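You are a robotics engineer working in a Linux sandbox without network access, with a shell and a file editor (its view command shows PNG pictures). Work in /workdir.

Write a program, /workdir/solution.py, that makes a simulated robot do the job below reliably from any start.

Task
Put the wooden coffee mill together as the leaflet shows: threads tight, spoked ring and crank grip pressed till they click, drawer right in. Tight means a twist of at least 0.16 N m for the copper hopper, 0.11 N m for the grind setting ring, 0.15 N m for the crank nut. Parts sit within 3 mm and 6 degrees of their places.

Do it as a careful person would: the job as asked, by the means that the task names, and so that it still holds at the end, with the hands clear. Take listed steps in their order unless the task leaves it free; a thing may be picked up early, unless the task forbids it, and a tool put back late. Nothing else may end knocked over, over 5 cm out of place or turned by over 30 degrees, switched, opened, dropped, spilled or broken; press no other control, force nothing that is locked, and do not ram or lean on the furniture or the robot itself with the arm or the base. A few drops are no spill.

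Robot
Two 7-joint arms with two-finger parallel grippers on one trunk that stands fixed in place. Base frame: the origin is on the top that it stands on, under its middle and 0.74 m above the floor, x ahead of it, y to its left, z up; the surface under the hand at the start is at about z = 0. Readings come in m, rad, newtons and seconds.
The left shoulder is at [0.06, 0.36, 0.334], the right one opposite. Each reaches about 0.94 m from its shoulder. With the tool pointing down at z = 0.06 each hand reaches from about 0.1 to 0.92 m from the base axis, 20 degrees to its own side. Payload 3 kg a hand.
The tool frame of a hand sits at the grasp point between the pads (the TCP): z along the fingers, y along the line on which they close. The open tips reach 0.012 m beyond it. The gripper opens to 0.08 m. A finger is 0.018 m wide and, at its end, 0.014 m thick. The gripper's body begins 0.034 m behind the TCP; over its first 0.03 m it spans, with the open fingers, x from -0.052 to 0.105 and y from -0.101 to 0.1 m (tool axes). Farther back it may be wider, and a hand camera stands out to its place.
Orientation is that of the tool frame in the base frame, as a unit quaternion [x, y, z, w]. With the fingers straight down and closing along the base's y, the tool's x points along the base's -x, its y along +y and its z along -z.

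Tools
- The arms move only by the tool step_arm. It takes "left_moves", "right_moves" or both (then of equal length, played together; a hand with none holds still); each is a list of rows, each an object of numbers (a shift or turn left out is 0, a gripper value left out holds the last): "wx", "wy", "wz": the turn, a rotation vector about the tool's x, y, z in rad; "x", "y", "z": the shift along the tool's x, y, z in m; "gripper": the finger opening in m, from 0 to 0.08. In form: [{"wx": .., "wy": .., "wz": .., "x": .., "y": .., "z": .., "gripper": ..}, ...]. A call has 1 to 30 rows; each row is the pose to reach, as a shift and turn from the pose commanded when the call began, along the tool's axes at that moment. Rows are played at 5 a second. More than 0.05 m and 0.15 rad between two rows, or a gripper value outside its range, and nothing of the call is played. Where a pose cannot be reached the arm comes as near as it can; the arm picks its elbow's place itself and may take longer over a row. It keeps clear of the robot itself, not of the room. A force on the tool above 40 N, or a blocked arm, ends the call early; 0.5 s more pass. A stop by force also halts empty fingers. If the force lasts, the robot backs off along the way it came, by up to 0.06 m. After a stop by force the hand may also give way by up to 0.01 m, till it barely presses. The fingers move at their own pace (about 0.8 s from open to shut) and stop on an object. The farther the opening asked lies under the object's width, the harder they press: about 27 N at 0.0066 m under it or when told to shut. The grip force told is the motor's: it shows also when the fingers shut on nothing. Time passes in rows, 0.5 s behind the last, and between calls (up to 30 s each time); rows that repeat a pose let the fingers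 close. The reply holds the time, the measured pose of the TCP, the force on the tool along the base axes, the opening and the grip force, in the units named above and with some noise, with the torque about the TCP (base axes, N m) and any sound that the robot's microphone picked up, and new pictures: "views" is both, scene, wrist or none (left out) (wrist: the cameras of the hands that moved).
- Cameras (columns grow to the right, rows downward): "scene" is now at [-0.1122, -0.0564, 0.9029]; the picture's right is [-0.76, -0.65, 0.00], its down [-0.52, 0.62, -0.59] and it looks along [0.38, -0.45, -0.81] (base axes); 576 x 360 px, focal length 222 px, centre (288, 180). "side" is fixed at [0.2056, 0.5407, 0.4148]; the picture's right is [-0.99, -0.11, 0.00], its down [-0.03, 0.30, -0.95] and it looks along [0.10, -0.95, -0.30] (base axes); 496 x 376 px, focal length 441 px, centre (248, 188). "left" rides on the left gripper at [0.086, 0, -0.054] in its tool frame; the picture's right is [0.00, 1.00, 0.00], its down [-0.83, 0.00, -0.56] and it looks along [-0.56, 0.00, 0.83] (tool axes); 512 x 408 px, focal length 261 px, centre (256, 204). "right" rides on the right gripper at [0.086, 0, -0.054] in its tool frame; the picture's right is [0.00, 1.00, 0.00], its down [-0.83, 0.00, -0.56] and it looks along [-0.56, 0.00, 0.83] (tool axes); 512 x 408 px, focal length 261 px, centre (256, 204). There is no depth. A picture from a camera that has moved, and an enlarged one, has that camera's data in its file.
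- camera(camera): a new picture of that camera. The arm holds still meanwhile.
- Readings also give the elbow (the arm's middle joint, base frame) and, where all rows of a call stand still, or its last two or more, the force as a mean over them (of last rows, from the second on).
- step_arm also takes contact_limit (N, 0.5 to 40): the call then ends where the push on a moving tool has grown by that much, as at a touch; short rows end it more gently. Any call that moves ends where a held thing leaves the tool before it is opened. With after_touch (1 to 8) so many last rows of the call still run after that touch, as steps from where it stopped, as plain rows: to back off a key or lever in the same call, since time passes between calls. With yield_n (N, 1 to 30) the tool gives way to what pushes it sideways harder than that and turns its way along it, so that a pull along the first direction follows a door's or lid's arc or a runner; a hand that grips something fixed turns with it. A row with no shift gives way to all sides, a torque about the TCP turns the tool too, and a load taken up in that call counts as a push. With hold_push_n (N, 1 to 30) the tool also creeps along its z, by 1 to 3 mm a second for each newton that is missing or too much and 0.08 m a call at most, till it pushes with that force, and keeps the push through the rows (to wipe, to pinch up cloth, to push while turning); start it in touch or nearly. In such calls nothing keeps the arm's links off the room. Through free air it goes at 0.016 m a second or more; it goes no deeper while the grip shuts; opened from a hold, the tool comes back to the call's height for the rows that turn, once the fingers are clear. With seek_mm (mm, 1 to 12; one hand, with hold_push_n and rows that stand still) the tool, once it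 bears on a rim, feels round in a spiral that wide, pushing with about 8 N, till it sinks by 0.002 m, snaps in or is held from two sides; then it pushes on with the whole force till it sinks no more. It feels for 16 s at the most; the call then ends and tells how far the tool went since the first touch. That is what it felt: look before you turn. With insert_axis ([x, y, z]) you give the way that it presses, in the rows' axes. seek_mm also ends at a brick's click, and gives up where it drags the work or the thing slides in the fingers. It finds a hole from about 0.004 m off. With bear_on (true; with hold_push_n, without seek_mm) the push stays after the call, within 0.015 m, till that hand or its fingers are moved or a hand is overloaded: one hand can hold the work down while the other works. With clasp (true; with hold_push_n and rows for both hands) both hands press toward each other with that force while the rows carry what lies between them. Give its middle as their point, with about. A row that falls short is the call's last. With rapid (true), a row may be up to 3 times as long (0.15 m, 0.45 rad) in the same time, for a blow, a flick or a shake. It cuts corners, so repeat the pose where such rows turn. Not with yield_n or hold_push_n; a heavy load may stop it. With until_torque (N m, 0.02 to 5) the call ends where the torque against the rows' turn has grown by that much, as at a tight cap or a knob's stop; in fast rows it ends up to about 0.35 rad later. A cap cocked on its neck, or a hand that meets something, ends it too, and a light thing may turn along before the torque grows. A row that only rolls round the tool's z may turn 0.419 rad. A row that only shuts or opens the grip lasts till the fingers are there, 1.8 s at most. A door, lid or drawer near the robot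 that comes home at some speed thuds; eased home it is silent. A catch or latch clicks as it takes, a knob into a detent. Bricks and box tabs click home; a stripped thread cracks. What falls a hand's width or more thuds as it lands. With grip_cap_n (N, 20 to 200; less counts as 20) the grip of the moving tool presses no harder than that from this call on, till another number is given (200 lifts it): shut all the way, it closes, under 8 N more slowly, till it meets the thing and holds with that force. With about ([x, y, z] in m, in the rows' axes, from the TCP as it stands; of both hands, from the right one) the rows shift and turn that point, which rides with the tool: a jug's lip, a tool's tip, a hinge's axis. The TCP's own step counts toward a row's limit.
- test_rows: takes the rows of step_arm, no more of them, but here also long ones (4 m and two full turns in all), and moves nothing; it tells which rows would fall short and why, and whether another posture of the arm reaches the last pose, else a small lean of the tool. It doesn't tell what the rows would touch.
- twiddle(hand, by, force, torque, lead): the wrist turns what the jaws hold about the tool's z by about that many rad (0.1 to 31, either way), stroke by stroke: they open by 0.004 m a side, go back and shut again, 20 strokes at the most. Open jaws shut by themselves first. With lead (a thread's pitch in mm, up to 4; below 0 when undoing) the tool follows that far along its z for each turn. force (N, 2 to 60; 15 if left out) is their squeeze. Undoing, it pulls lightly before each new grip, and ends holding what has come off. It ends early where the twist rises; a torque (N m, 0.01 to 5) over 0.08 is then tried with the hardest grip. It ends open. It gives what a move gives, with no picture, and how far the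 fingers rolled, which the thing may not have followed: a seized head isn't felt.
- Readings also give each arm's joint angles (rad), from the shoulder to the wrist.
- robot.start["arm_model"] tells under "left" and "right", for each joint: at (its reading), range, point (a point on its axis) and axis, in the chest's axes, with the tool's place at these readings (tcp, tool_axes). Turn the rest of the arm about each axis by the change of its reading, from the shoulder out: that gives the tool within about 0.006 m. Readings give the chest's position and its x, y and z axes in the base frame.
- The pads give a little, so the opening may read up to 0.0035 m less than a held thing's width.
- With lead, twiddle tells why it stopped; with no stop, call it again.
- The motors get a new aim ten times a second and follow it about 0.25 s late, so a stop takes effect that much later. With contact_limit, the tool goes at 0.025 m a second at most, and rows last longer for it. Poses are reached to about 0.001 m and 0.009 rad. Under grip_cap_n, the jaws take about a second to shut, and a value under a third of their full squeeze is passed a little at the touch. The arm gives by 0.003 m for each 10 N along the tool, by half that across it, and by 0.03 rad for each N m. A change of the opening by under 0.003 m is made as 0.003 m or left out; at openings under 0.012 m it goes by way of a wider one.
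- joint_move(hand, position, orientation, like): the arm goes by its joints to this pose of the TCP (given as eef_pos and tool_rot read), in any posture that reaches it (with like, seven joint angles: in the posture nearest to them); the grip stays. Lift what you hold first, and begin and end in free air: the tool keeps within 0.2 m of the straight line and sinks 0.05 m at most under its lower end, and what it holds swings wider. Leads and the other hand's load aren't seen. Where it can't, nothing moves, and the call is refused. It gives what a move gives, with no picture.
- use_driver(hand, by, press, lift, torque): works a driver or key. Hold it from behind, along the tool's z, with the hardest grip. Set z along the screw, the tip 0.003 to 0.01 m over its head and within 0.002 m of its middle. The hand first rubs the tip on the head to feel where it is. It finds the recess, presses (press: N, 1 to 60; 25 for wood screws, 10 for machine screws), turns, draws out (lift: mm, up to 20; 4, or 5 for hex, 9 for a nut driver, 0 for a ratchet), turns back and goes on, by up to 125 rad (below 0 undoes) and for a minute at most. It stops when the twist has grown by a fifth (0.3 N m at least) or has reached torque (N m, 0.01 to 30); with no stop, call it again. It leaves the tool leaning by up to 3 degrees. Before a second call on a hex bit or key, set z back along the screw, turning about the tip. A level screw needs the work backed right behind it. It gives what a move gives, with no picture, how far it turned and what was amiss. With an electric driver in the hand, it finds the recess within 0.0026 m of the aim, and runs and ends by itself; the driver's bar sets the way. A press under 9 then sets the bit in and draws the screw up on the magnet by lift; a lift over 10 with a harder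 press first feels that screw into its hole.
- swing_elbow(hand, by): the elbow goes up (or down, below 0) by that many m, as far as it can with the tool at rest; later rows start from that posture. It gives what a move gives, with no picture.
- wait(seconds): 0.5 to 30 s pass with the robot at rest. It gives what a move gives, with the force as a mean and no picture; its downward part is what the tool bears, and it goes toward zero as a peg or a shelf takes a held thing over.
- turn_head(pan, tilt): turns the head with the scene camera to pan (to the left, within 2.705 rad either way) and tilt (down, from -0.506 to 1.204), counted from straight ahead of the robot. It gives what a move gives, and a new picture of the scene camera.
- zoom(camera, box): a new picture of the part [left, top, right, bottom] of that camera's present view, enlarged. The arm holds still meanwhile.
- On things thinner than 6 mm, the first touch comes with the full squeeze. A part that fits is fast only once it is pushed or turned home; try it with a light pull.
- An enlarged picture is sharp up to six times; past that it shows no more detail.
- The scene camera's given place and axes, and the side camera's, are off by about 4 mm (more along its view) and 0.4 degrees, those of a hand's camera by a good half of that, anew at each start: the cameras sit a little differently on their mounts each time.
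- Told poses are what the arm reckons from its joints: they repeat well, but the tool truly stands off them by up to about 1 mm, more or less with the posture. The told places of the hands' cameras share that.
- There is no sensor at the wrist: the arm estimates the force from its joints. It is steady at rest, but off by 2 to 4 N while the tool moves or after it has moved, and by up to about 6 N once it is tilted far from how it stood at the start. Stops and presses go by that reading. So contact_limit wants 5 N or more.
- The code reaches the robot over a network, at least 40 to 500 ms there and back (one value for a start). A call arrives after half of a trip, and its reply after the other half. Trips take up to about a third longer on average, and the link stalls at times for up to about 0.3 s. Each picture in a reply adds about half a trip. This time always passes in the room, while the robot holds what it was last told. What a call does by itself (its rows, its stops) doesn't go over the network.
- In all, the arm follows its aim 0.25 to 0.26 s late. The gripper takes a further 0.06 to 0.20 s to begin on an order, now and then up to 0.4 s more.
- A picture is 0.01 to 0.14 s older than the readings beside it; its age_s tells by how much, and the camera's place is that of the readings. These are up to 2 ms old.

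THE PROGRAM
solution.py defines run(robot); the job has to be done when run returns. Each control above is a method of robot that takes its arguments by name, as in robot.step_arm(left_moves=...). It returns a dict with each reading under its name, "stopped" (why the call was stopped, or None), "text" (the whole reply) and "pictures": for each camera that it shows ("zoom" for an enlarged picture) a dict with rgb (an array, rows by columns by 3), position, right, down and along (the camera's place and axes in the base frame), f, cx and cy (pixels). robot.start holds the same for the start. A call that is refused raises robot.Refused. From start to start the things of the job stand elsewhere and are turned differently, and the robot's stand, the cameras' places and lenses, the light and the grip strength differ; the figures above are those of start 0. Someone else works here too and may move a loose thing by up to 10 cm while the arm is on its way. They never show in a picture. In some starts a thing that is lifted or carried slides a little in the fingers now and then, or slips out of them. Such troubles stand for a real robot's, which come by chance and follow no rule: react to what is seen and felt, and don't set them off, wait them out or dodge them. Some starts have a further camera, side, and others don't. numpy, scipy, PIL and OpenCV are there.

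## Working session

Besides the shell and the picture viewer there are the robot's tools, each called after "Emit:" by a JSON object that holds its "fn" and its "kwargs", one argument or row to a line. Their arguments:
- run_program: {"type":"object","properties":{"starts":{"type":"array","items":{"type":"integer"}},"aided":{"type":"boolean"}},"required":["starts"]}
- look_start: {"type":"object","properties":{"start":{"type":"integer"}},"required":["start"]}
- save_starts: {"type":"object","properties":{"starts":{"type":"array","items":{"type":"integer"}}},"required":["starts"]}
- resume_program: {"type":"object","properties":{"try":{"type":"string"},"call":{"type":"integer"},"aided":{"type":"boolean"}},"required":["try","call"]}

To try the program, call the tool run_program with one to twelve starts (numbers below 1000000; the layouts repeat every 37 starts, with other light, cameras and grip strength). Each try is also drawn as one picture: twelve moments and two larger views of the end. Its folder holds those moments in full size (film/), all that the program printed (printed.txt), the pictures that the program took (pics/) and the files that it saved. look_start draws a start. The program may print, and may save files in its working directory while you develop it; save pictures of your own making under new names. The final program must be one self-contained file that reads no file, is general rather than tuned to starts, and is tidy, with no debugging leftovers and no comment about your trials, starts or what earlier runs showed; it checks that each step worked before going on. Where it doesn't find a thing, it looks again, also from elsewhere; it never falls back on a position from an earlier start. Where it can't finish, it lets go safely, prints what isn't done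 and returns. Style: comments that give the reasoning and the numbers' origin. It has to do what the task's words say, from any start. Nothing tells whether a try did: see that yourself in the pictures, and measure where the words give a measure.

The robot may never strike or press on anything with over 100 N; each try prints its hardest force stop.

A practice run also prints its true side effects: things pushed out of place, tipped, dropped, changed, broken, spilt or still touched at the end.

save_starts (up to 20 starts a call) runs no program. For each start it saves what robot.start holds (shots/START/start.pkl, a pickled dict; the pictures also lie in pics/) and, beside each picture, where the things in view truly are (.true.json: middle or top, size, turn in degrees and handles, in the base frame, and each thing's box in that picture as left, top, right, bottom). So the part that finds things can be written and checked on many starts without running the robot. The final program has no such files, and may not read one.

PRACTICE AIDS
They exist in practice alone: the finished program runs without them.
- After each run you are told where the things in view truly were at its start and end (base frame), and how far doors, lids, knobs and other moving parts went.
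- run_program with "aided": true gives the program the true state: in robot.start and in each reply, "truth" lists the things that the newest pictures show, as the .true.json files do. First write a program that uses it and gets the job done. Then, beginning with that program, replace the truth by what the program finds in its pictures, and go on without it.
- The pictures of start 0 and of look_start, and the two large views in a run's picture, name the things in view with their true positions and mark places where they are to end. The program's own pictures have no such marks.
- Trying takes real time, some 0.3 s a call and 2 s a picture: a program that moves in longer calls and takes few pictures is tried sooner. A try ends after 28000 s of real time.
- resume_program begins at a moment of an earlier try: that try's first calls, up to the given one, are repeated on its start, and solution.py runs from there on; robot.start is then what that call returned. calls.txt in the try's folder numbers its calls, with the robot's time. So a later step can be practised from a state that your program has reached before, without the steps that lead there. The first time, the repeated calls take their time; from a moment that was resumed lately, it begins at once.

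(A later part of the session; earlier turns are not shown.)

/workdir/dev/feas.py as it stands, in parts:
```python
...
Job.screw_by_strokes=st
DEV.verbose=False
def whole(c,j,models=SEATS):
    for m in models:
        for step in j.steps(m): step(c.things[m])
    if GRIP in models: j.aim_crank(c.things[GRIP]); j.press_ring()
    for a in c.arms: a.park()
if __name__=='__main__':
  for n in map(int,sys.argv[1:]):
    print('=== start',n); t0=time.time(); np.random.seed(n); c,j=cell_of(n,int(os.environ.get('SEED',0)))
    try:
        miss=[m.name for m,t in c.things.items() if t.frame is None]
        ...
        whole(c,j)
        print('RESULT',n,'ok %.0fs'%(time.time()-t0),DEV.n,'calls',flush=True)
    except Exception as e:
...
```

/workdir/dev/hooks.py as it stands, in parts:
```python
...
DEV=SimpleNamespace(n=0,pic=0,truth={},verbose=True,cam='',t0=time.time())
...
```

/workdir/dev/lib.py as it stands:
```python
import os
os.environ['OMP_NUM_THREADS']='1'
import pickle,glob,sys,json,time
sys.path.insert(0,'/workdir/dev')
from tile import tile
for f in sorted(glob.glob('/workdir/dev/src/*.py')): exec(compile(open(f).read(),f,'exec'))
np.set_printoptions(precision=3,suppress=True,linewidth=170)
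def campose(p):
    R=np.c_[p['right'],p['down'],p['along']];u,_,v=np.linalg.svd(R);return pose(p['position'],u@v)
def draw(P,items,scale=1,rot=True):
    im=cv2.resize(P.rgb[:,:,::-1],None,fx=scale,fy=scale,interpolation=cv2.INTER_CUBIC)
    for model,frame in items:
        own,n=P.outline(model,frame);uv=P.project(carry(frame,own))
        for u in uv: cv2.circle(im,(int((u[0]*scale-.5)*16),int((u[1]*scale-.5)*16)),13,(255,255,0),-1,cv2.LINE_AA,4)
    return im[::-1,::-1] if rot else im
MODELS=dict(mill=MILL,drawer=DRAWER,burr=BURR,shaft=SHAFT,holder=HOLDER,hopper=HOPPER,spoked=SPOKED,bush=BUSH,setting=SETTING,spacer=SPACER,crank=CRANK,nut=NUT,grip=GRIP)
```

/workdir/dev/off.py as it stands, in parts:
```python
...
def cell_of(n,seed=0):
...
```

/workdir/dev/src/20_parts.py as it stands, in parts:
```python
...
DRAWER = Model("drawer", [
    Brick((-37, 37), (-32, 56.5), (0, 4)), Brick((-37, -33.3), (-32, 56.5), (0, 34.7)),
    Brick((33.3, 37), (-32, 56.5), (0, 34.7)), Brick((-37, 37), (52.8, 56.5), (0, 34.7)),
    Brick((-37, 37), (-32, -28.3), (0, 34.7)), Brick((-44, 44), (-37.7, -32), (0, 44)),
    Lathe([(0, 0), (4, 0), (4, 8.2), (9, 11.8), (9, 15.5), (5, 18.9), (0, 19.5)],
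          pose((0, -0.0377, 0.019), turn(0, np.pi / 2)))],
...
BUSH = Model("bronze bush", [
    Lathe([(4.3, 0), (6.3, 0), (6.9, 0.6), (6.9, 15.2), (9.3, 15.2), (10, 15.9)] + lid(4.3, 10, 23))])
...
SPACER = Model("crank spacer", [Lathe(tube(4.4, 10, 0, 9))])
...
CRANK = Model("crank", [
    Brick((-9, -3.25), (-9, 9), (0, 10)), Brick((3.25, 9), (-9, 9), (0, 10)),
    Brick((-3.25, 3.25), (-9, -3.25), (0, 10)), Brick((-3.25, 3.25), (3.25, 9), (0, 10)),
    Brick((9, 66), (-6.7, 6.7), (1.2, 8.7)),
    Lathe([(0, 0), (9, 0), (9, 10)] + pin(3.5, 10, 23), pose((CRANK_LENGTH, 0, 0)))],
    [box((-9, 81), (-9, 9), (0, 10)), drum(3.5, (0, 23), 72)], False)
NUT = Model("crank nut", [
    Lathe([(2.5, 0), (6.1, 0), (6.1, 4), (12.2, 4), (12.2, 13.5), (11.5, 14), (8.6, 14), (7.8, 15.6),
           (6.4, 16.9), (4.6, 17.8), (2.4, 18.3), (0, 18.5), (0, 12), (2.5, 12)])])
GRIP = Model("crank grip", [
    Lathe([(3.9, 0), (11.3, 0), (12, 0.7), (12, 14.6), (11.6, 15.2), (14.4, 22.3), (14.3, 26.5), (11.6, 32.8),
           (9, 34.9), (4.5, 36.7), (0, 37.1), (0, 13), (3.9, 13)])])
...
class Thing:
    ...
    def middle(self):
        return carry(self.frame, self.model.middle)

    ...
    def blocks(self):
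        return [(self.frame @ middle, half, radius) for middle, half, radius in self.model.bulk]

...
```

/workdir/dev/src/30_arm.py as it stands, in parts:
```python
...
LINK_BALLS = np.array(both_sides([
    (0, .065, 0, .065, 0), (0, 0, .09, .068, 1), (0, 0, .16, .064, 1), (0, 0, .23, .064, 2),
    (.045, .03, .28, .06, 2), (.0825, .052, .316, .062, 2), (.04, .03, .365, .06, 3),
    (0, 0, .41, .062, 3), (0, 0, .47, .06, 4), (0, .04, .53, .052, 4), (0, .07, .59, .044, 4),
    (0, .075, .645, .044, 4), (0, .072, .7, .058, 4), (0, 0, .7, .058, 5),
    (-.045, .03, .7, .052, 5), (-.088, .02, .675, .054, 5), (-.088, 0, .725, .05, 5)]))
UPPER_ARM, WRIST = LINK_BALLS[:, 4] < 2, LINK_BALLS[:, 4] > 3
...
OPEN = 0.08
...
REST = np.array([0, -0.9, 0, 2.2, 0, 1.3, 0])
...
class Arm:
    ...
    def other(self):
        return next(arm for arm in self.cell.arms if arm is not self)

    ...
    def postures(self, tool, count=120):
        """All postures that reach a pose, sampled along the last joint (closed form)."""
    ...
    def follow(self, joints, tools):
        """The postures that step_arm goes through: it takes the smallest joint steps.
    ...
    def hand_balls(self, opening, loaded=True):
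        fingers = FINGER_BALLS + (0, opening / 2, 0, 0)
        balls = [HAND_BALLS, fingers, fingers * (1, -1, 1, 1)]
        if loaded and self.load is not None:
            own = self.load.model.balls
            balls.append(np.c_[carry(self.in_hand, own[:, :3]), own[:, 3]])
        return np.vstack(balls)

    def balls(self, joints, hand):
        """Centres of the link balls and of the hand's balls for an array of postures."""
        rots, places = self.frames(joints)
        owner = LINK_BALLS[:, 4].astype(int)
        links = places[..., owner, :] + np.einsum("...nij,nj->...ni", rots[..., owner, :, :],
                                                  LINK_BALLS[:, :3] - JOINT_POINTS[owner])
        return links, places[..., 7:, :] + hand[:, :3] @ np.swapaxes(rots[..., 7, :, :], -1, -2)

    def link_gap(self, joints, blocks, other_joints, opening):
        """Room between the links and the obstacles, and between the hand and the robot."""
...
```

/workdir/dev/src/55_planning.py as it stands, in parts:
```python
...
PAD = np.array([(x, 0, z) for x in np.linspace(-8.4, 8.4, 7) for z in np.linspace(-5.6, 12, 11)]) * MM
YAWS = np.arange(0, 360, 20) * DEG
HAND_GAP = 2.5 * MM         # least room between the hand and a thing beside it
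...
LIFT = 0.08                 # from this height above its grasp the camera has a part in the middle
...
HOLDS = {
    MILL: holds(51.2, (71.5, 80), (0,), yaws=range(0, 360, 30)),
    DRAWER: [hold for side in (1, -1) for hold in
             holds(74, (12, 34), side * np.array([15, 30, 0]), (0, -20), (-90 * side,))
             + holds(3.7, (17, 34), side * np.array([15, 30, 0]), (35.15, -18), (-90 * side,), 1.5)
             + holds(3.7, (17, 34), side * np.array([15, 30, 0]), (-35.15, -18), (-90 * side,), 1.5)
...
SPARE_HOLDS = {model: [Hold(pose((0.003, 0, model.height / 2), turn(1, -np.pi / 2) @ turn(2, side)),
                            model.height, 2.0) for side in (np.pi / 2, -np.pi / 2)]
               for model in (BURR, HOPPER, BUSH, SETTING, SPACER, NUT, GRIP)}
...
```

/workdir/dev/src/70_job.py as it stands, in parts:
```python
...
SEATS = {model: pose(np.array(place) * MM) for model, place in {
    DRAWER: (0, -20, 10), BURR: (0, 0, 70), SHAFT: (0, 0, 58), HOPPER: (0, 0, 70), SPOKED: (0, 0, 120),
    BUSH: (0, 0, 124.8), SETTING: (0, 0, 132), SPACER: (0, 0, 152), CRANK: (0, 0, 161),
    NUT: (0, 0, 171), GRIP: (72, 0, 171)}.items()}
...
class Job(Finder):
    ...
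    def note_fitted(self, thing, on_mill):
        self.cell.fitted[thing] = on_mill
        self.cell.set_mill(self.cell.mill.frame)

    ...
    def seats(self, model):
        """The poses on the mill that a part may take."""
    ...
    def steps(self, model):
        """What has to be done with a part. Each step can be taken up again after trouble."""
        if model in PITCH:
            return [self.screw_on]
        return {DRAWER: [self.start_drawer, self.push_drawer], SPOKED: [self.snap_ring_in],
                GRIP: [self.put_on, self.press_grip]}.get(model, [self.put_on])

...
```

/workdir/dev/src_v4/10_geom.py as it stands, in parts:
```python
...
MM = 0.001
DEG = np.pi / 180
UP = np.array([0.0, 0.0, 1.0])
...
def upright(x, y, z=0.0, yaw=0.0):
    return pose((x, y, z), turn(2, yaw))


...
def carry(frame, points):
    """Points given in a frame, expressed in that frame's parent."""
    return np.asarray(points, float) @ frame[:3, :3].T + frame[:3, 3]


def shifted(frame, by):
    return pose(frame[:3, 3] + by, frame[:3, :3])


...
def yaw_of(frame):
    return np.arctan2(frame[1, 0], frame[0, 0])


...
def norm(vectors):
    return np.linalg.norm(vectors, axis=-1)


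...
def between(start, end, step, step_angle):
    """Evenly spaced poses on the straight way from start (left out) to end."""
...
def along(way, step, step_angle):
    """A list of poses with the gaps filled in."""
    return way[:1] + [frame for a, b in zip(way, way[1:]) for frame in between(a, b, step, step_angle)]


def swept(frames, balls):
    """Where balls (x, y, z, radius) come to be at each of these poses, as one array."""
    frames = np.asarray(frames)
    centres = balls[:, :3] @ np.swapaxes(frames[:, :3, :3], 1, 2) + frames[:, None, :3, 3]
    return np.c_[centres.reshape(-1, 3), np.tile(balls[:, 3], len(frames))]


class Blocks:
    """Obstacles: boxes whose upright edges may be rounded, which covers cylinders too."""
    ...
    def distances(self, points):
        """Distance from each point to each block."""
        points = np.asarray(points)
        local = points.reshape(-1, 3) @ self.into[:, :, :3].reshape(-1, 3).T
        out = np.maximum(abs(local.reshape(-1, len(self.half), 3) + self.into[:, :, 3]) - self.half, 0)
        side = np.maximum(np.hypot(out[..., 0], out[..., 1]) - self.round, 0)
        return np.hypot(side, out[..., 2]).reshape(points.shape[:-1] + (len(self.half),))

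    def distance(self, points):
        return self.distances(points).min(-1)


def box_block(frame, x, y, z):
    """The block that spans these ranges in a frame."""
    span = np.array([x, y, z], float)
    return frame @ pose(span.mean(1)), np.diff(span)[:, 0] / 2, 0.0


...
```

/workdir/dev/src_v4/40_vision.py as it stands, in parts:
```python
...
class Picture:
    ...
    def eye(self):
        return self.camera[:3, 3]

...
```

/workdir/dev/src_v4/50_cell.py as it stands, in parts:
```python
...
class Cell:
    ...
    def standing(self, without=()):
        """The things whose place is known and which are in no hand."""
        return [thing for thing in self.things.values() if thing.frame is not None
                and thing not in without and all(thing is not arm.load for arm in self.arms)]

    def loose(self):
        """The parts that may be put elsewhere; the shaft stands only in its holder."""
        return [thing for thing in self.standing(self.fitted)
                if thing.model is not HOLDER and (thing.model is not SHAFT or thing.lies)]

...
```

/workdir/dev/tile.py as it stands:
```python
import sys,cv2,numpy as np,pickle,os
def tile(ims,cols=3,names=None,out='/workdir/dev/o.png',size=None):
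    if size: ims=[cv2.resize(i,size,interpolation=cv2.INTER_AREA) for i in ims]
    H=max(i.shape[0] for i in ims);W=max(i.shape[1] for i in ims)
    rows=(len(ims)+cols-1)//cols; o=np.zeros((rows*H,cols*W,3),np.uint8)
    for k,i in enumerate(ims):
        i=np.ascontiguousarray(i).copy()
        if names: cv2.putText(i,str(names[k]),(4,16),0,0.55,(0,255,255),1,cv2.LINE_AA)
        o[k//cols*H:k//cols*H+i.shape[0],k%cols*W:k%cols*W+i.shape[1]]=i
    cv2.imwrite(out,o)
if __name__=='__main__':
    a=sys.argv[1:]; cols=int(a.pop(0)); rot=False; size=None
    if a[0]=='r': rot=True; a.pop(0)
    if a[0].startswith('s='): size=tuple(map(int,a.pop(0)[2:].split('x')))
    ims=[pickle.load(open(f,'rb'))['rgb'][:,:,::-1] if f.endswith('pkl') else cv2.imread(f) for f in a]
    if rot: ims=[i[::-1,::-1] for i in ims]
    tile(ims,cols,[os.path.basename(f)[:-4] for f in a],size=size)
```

View /workdir/dev/o.png

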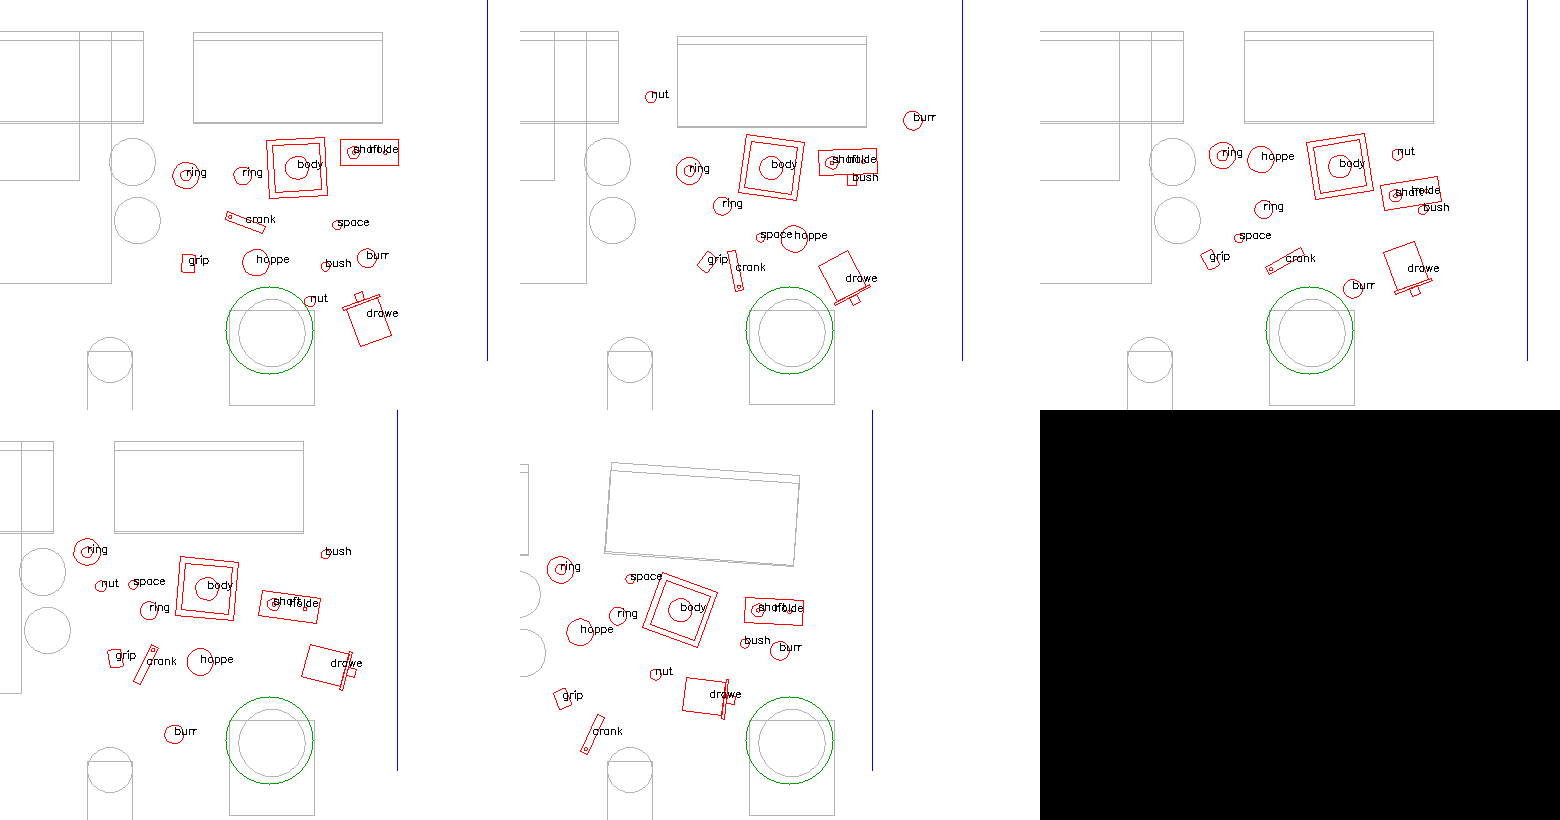

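```bash
cd /workdir/dev; cat > t13.py <<'E'
from off import *
def parts(a,joints,blocks,opening):
    hand=a.hand_balls(opening); links,tips=a.balls(joints,hand); radii=LINK_BALLS[:,3]
    d=lambda A,ra,B,rb:(norm(A[...,:,None,:]-B[...,None,:,:])-ra[:,None]-rb).min((-1,-2))
    far=a.other.hand_balls(OPEN)
    return np.stack([(blocks.distance(links[...,~UPPER_ARM,:])-radii[~UPPER_ARM]).min(-1), d(tips,hand[:,3],links[...,UPPER_ARM,:],radii[UPPER_ARM]), d(links[...,WRIST,:],radii[WRIST]-.018,links[...,UPPER_ARM,:],radii[UPPER_ARM]), d(tips,hand[:,3]-.013*(hand[:,0]>.04),c.right.base[:,:3],c.right.base[:,3])],-1)
for n,m in((20,DRAWER),(0,DRAWER),(5,CRANK),(13,NUT)):
    c,j=cell_of(n); t=c.things[m]; B=c.blocks(); rows=[]
    for h in HOLDS[m]+SPARE_HOLDS.get(m,[]):
        for spin in (YAWS if m.round else [0]):
            tool=t.frame@upright(0,0,0,spin)@h.tool
            if tool[2,2]>-.5: continue
            for a in c.arms:
                q=a.postures(tool)
                if not len(q): continue
                way,good=a.follow(q,between(tool,shifted(tool,LIFT*UP),.015,1))
                g=np.minimum(parts(a,q,B,h.opening),parts(a,way,B,h.opening).min(0)); k=(g.min(1)-.1*~good).argmax()
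                rows.append((g[k].min()-.1*(not good[k]),a.side,'w%.0f lean %.0f c%.1f spin %.0f'%(h.width*1e3,h.lean/DEG,h.cost,spin/DEG),(g[k]*1e3).round(0),good[k],q[k].round(2)))
    print(n,m.name)
    for r in sorted(rows,key=lambda r:-r[0])[:5]: print('  ',*r[1:])
E
python3 t13.py; grep -n "plan drawer" ../runs/037_start20/printed.txt ../runs/037_start0/printed.txt | head -4 | cut -c1-200
```

```text
20 drawer
   right w74 lean 15 c2.0 spin 0 [36. 51. 43. 10.] True [-2.48 -0.48  2.55  2.85  2.37  0.02 -0.42]
   right w74 lean 30 c2.3 spin 0 [ 2. 46. 30.  1.] True [-2.25 -0.7   2.14  2.76 -2.54 -0.11  1.21]
   right w74 lean 30 c2.3 spin 0 [ 4. 46. 29.  1.] True [ 0.89  0.7  -1.01  2.77 -2.52 -0.11 -1.96]
   left w74 lean 30 c2.3 spin 0 [  3. 564. 243.   1.] True [-2.26 -1.66 -1.96  0.77 -1.21  0.73 -0.28]
   left w74 lean 30 c2.3 spin 0 [ -0. 564. 244.   1.] True [-2.22 -1.59 -2.14  0.79 -0.99  0.66 -3.46]
0 drawer
   right w4 lean 30 c1.8 spin 0 [ 9. 69. 88.  1.] True [-2.12  0.57  0.26  2.82 -2.16 -0.27 -0.23]
   right w4 lean 30 c1.8 spin 0 [ 8. 69. 87.  1.] True [-2.12  0.57  0.26  2.82 -2.17 -0.27 -3.36]
   right w4 lean 15 c1.5 spin 0 [24. 56. 56. -1.] True [-2.07  0.42  0.46  2.86 -2.37 -0.06  0.25]
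   right w4 lean 15 c1.5 spin 0 [24. 55. 56. -1.] True [-2.06  0.42  0.46  2.85 -2.38 -0.06 -2.88]
   right w74 lean 15 c2.0 spin 0 [ 50.  79.  86. -11.] True [-0.03  0.4  -0.11  2.84  2.37 -0.16  0.15]
5 crank
   left w7 lean 0 c2.0 spin 0 [ 27. 449. 217.  17.] True [ 0.65  1.    0.77  1.74 -0.93  0.82 -1.24]
   left w7 lean 0 c2.0 spin 0 [ 27. 472. 216.  16.] True [-2.43 -0.95 -2.44  1.75 -0.85  0.77 -0.23]
   left w7 lean 0 c2.0 spin 0 [ 27. 449. 217.  15.] True [-2.5  -1.   -2.36  1.74 -0.94  0.83 -0.71]
   left w7 lean 20 c2.3 spin 0 [ 83. 454. 220.   9.] True [ 0.55  1.08  0.83  1.69 -0.56  0.82  1.55]
   left w7 lean 20 c2.3 spin 0 [ 54. 439. 200.   8.] True [-2.49 -0.9  -2.52  1.94 -0.68  0.28 -3.55]
13 crank nut
   right w24 lean 55 c2.1 spin 240 [50. 44. 44. 13.] True [ 0.51  0.87 -0.94  2.8   0.93  1.28 -0.71]
   right w24 lean 55 c2.4 spin 60 [ 42. 103.  47.  13.] True [-2.73  1.5   1.03  2.75 -1.27  1.88 -2.16]
   right w24 lean 55 c2.4 spin 40 [ 35. 100.  43.   6.] True [ 0.67 -0.81 -2.25  2.84 -0.81  1.12 -2.4 ]
   right w24 lean 55 c2.1 spin 220 [35. 46. 44.  6.] True [ 0.69 -0.8  -2.26  2.84 -0.79  1.1   0.73]
   right w24 lean 45 c1.8 spin 60 [45. 93.  5. 13.] True [ 0.33 -1.38 -2.08  2.87 -1.37  1.72 -2.2 ]
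../runs/037_start20/printed.txt:19:[66] plan drawer None uses [('l', 4.2), ('l', 5.4), ('l', 4.2)] 5.7s
../runs/037_start20/printed.txt:31:[110] plan drawer None uses [('l', 3.8), ('l', 4.1), ('l', 3.3)] 6.4s
../runs/037_start20/printed.txt:40:[140] plan drawer None uses [('l', 4.2), ('l', 5.0), ('l', 4.1)] 3.4s
../runs/037_start20/printed.txt:45:[160] plan drawer right cost 6.8+5.4 w74 pitch 15 in way ['copper hopper'] uses [('l', 4.2), ('l', 5.0), ('r', 5.4)] 4.8s
```

```bash
cd /workdir/dev; python3 - <<'E'
s=open('feas.py').read()
s=s.replace('''        for step in j.steps(m): step(c.things[m])
''','''        try:
            for step in j.steps(m): step(c.things[m])
        except Trouble as e:
            t=c.things[m]; FAILS.append('%s [%s %s%s]'%(e,m.name,t.middle[:2].round(3),' lies y%.0f'%(yaw_of(t.frame)/DEG) if t.lies else ''))
            for a in c.arms: a.load=None
            j.note_fitted(t,SEATS[m] if m is not GRIP else j.seats(m)[0])
''').replace("DEV.verbose=False","DEV.verbose=False; FAILS=[]").replace("print('RESULT',n,'ok %.0fs'%(time.time()-t0),DEV.n,'calls',flush=True)","print('RESULT',n,FAILS or 'ok','%.0fs'%(time.time()-t0),DEV.n,'calls',flush=True)").replace("    DEV.n=0","    DEV.n=0; FAILS.clear()")
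open('feas.py','w').write(s)
E
cat > all.sh <<'E'
#!/bin/sh
cd /workdir/dev
python3 feas.py $(seq 0 2 36) > /tmp/f0.txt 2>&1 &
python3 feas.py $(seq 1 2 36) > /tmp/f1.txt 2>&1
wait
grep -hE 'RESULT|Error' /tmp/f0.txt /tmp/f1.txt | sort -k2 -n | grep -v ' ok ' | sed -E 's/no hand can take the [a-z ]* to its place/NOHAND/g' | cut -c1-220; grep -h ' ok ' /tmp/f0.txt /tmp/f1.txt | wc -l; grep -h MOCK /tmp/f0.txt /tmp/f1.txt | sed -E 's/^\[[0-9]*\] //; s/\[.*\]//; s/gap [-0-9.]*//' | sort | uniq -c | sort -rn | head
E
chmod +x all.sh; ./all.sh
```

```text
Still running in the background as job /tmp/bash_jobs.1000/150b45006955 (pid 10267).
```

```bash
sleep 120; cat /tmp/bash_jobs.1000/150b45006955/stdout; grep -h RESULT /tmp/f0.txt /tmp/f1.txt | wc -l
```

```text
27
```

```bash
grep -hE 'RESULT|Error' /tmp/f0.txt /tmp/f1.txt | sort -k2 -n | sed -E 's/no hand can take the [a-z ]* to its place/NOHAND/g' | cut -c1-220; grep -h MOCK /tmp/f0.txt /tmp/f1.txt | sed -E 's/^\[[0-9]*\] //; s/\[.*\]//; s/gap [-0-9.]*//' | sort | uniq -c | sort -rn | head
```

```text
RESULT 0 ['NOHAND [drawer [ 0.17 -0.48]]', 'NOHAND [crank nut [ 0.58 -0.05]]'] 17s 243 calls
RESULT 1 ok 49s 350 calls
RESULT 2 ok 42s 315 calls
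RESULT 3 ok 44s 343 calls
RESULT 4 ok 35s 323 calls
RESULT 5 ['NOHAND [crank [ 0.22 -0.3 ]]'] 36s 287 calls
RESULT 6 ok 44s 310 calls
RESULT 7 ok 43s 339 calls
RESULT 8 ok 31s 306 calls
RESULT 9 ok 77s 338 calls
RESULT 10 ok 81s 340 calls
RESULT 11 ok 80s 311 calls
RESULT 12 ok 63s 328 calls
RESULT 13 ['NOHAND [crank nut [ 0.13 -0.45]]'] 58s 295 calls
RESULT 14 ok 50s 307 calls
RESULT 15 ok 35s 311 calls
RESULT 16 ['NOHAND [bronze bush [ 0.5  -0.31] lies y-17]'] 29s 304 calls
RESULT 17 ok 48s 338 calls
RESULT 19 ['NOHAND [crank spacer [ 0.5  -0.18]]'] 75s 316 calls
RESULT 21 ok 63s 313 calls
RESULT 23 ok 73s 331 calls
RESULT 25 ok 44s 305 calls
RESULT 27 ok 39s 330 calls
RESULT 29 ok 60s 331 calls
RESULT 31 ['NOHAND [crank grip [0.4  0.16] lies y110]'] 33s 276 calls
RESULT 33 ok 39s 313 calls
RESULT 35 ok 38s 344 calls
      7 !!! MOCK bad line left False   st screw_by_strokes fingers
      6 !!! MOCK bad line right False   rise line <genexpr>
      5 !!! MOCK bad line left False   screw_by_strokes line <genexpr>
      4 !!! MOCK bad line left False   screw_on st screw_by_strokes
      1 !!! MOCK bad line right True   rise line <genexpr>
      1 !!! MOCK bad line right False   face go fingers
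      1 !!! MOCK bad line left False   rise line <genexpr>
      1 !!! MOCK bad line left False   leave let_go fingers
      1 !!! MOCK bad line left False   face go fingers
```

```bash
awk '/=== start 18$/{p=1} p' /tmp/f0.txt | wc -l; awk '/=== start 18$/{p=1} p' /tmp/f0.txt | head -14 | cut -c1-170; tail -3 /tmp/f0.txt | cut -c1-170;  kill -- -$(cat /tmp/bash_jobs.1000/150b45006955/pid); for n in 0 16; do awk "/=== start $n\$/{p=1} p{print} /RESULT $n /{p=0}" /tmp/f0.txt | grep -E 'None' | cut -c1-150; done; for n in 5 19 31; do awk "/=== start $n\$/{p=1} p{print} /RESULT $n /{p=0}" /tmp/f1.txt | grep -E 'None| move ' | cut -c1-150; done
```

```text
26
=== start 18
[0] plan drawer left cost 9.5+4.0 w4 pitch 0 in way ['crank nut'] uses [('l', 3.6), ('l', 3.6), ('l', 4.3)] 2.8s
[0]   move crank nut right cost 1.1+0.7 w24 pitch 20 in way [] [ 0.32 -0.16] -> [ 0.45 -0.51] 2.3s
[14] plan drawer left cost 7.0+1.5 w4 pitch 0 in way [] uses [('l', 1.1), ('l', 1.1), ('l', 1.8)] 2.8s
[45] plan ring burr left cost 3.0+1.5 w42 pitch 0 in way [] uses [('r', 0.8), ('l', 1.5)] 1.5s
[62] plan burr shaft right cost 1.3+0.8 w8 pitch 0 in way [] uses [('r', 0.8)] 0.2s
[77] plan copper hopper left cost 3.0+1.6 w59 pitch 40 in way [] uses [('r', 1.4), ('l', 1.6), ('r', 1.4)] 3.3s
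[138] !!! MOCK bad line left False gap 0.016 [ 0.44 -0.22  0.11] screw_by_strokes line <genexpr>
[140] !!! MOCK bad line left False gap 0.015 [ 0.44 -0.21  0.11] screw_on st screw_by_strokes
[142] !!! MOCK bad line left False gap -0.029 [ 0.44 -0.22  0.11] screw_by_strokes line <genexpr>
[143] !!! MOCK bad line left False gap -0.000 [ 0.44 -0.22  0.11] st screw_by_strokes fingers
[144] !!! MOCK bad line left False gap -0.048 [ 0.44 -0.21  0.11] screw_on st screw_by_strokes
[145] !!! MOCK bad line left False gap -0.040 [ 0.44 -0.21  0.11] st screw_by_strokes fingers
[146] !!! MOCK bad line left False gap -0.048 [ 0.44 -0.22  0.11] screw_by_strokes line <genexpr>
[156] !!! MOCK bad line left False gap -0.003 [ 0.44 -0.22  0.11] leave let_go fingers
[157] !!! MOCK bad line left False gap -0.004 [ 0.44 -0.22  0.18] rise line <genexpr>
[158] !!! MOCK bad line left False gap -0.002 [ 0.44 -0.22  0.18] face go fingers
[0] plan drawer None uses [('l', 6.6), ('l', 6.7), ('l', 6.3)] 1.9s
[0]   move drawer None [ 0.18 -0.48] -> None 0.2s
[200] plan crank nut None uses [('r', 0.7)] 0.1s
[200]   move crank nut None [ 0.58 -0.05] -> None 0.4s
[164] plan bronze bush None uses [('l', 1.5), ('r', 1.2), ('l', 1.3)] 2.9s
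[164]   move bronze bush None [ 0.49 -0.31] -> None 0.1s
[235] plan crank grip None uses [('r', 1.0), ('l', 1.1)] 0.2s
[248] plan crank grip None uses [('r', 0.9), ('l', 1.0)] 0.2s
[26] plan ring burr None uses [('r', 1.6)] 0.3s
[26]   move ring burr right cost 3.4+0.6 w42 pitch 55 in way [] [ 0.16 -0.45] -> [ 0.29 -0.71] 1.6s
[200] plan crank None uses [('r', 0.6), ('r', 0.9), ('r', 1.2)] 0.4s
[200]   move crank None [ 0.24 -0.33] -> None 0.4s
[200] plan crank nut None uses [('r', 0.5)] 0.1s
[200]   move crank nut right cost 2.0+0.8 w24 pitch 20 in way [] [ 0.46 -0.55] -> [ 0.46 -0.25] 0.8s
[236] plan crank grip None uses [('r', 1.9)] 0.6s
[236]   move crank grip right cost 5.7+2.2 w29 pitch 55 in way [] [ 0.24 -0.12] -> [ 0.45 -0.2 ] 1.0s
[0]   move ring burr left cost 0.9+1.2 w42 pitch 0 in way [] [ 0.21 -0.13] -> [0.27 0.01] 3.3s
[14]   move grind setting ring left cost 1.6+1.2 w40 pitch 20 in way [] [ 0.28 -0.11] -> [0.36 0.02] 3.6s
[204] plan crank spacer None uses [('l', 1.6), ('r', 1.7), ('l', 1.6)] 2.5s
[204]   move crank spacer None [ 0.5  -0.18] -> None 0.5s
[218] plan crank nut None uses [('r', 0.5)] 0.2s
[218]   move crank nut left cost 0.5+0.7 w24 pitch 0 in way [] [ 0.46 -0.  ] -> [ 0.29 -0.01] 1.7s
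[256] plan crank grip None uses [('r', 0.6), ('l', 1.1)] 0.2s
[256]   move crank grip left cost 4.9+1.4 w29 pitch 55 in way [] [0.22 0.13] -> [ 0.29 -0.01] 1.1s
[0]   move crank left cost 2.8+1.3 w7 pitch 0 in way [] [ 0.29 -0.07] -> [ 0.16 -0.06] 0.7s
[253] plan crank grip None uses [('r', 0.7), ('l', 1.1)] 0.2s
[253]   move crank grip None [0.41 0.14] -> None 0.1s
```

```bash
cd /workdir/dev; cat > t13.py <<'E'
from off import *
def built(c,j,upto):
    for m in SEATS:
        if m is upto: break
        j.note_fitted(c.things[m],SEATS[m])
def diag(n,m,early=False,seed=0):
    c,j=cell_of(n,seed); t=c.things[m]
    if not early: built(c,j,m)
    B=c.blocks(); rows=[]; fixed=[o for o in c.standing([t]) if o not in c.loose()]
    names=['table']+['fix%d'%k for k in range(len(c.fixtures))]+[str(o)[-6:] for o in fixed for b in o.blocks]
    F=Blocks([box_block(np.eye(4),(-1,2),(-2,2),(-1,-.003))]+c.fixtures+[b for o in fixed for b in o.blocks])
    first=np.arctan2(t.frame[2,1],t.frame[2,0]) if t.lies else 0
    for h in HOLDS[m]+SPARE_HOLDS.get(m,[]):
        for spin in (first+YAWS if m.round else [0]):
            tool=t.frame@upright(0,0,0,spin)@h.tool
            if tool[2,2]>-.5 or abs(tool[2,1])>.25: continue
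            tool=shifted(tool,np.clip(1.2*MM-carry(tool,PAD)[:,2].min(),0,5*MM)*UP)
            tools=along([tool,shifted(tool,LIFT*UP)],.015,1); balls=swept(tools,c.left.hand_balls(h.opening)); d=(F.distances(balls[:,:3])-balls[:,3:]); hg=d.min(); who=names[d.min(0).argmin()]+' at step %d ball %d'%divmod(d.min(1).argmin(),len(balls)//len(tools))
            for a in c.arms:
                q=a.postures(tool)
                if not len(q): continue
                way,good=a.follow(q,tools[1:]); g=a.link_gap(way,B,REST,h.opening).min(0)-.1*~good; k=g.argmax()
                rows.append((min(hg-HAND_GAP,g[k]-.01),a.side,'w%.0f lean %.0f c%.1f heading %.0f'%(h.width*1e3,np.arccos(-tool[2,2])/DEG,h.cost,np.arctan2(tool[1,2],tool[0,2])/DEG),'hand %.0f'%(hg*1e3),who,'link %.0f'%(g[k]*1e3)))
    print(n,m.name,t.middle)
    for r in sorted(rows,key=lambda r:-r[0])[:3]: print('  ',*r[1:])
if __name__=='__main__':
  for a in((0,NUT),(0,DRAWER),(5,CRANK),(13,NUT),(16,BUSH),(19,SPACER),(19,SPACER,True),(31,GRIP),(26,GRIP),(20,DRAWER)): diag(*a)
E
python3 t13.py; python3 - <<'E'
import cv2
from tile import tile
tile([cv2.imread(f'/workdir/shots/{n}/pics/000_scene.png') for n in (0,16,19,31)],2)
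E
```

```text
0 crank nut [ 0.58 -0.05  0.01]
   left w24 lean 0 c0.0 heading 0 hand -2 fix14 at step 4 ball 14 link 24
   right w24 lean 0 c0.0 heading 0 hand -2 fix14 at step 4 ball 14 link 24
   left w24 lean 0 c0.0 heading 0 hand -10 fix12 at step 0 ball 34 link 24
0 drawer [ 0.17 -0.48  0.02]
   right w4 lean 15 c1.5 heading 28 hand -15 fix5 at step 0 ball 31 link -1
   right w4 lean 15 c1.5 heading 28 hand -15 fix5 at step 0 ball 14 link -1
   right w74 lean 15 c2.0 heading -152 hand 7 fix4 at step 0 ball 28 link -11
5 crank [ 0.22 -0.3   0.01]
   left w7 lean 0 c2.0 heading 0 hand 14 table at step 0 ball 35 link 9
   left w7 lean 20 c2.3 heading -179 hand 13 fix5 at step 0 ball 19 link 9
   left w7 lean 0 c2.0 heading 0 hand 14 table at step 0 ball 35 link 9
13 crank nut [ 0.13 -0.45  0.01]
   right w24 lean 55 c2.1 heading 148 hand 3 fix5 at step 0 ball 43 link 4
   right w24 lean 55 c2.1 heading 128 hand -4 fix5 at step 0 ball 43 link 13
   right w24 lean 55 c2.1 heading 108 hand -7 fix5 at step 0 ball 41 link 6
16 bronze bush [ 0.5  -0.31  0.01]
   left w20 lean 9 c3.6 heading -17 hand 2 fix12 at step 0 ball 35 link 55
   right w20 lean 9 c3.6 heading -17 hand 2 fix12 at step 0 ball 35 link 83
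   right w20 lean 9 c2.7 heading 163 hand -7 fix12 at step 2 ball 34 link 42
19 crank spacer [ 0.5  -0.18  0.  ]
   right w20 lean 0 c0.0 heading 0 hand 2 fix12 at step 0 ball 32 link 38
   left w20 lean 0 c0.0 heading 0 hand 2 fix12 at step 0 ball 32 link 5
   left w20 lean 0 c0.0 heading 0 hand -11 l body at step 0 ball 19 link 5
19 crank spacer [ 0.5  -0.18  0.  ]
   left w20 lean 0 c0.0 heading 0 hand 2 fix12 at step 0 ball 32 link 73
   right w20 lean 0 c0.0 heading 0 hand 2 fix12 at step 0 ball 32 link 73
   left w20 lean 0 c0.0 heading 0 hand -11 l body at step 0 ball 19 link 73
31 crank grip [0.4  0.16 0.01]
   left w29 lean 4 c3.3 heading 110 hand -3 fix8 at step 0 ball 8 link 101
   right w29 lean 4 c3.3 heading 110 hand -3 fix8 at step 0 ball 8 link 78
   left w29 lean 4 c3.6 heading 110 hand -4 fix8 at step 0 ball 32 link 87
26 crank grip [0.16 0.15 0.01]
   right w29 lean 4 c3.6 heading 23 hand 8 table at step 0 ball 37 link 27
   left w29 lean 14 c3.0 heading -157 hand 7 fix9 at step 0 ball 16 link 31
   right w29 lean 14 c3.0 heading -157 hand 7 fix9 at step 0 ball 16 link 31
20 drawer [ 0.23 -0.49  0.02]
   right w74 lean 15 c2.0 heading -105 hand 16 table at step 0 ball 37 link 10
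   right w74 lean 30 c2.3 heading -105 hand 16 table at step 0 ball 35 link 1
   right w74 lean 30 c2.3 heading -105 hand 16 table at step 0 ball 37 link 1
```

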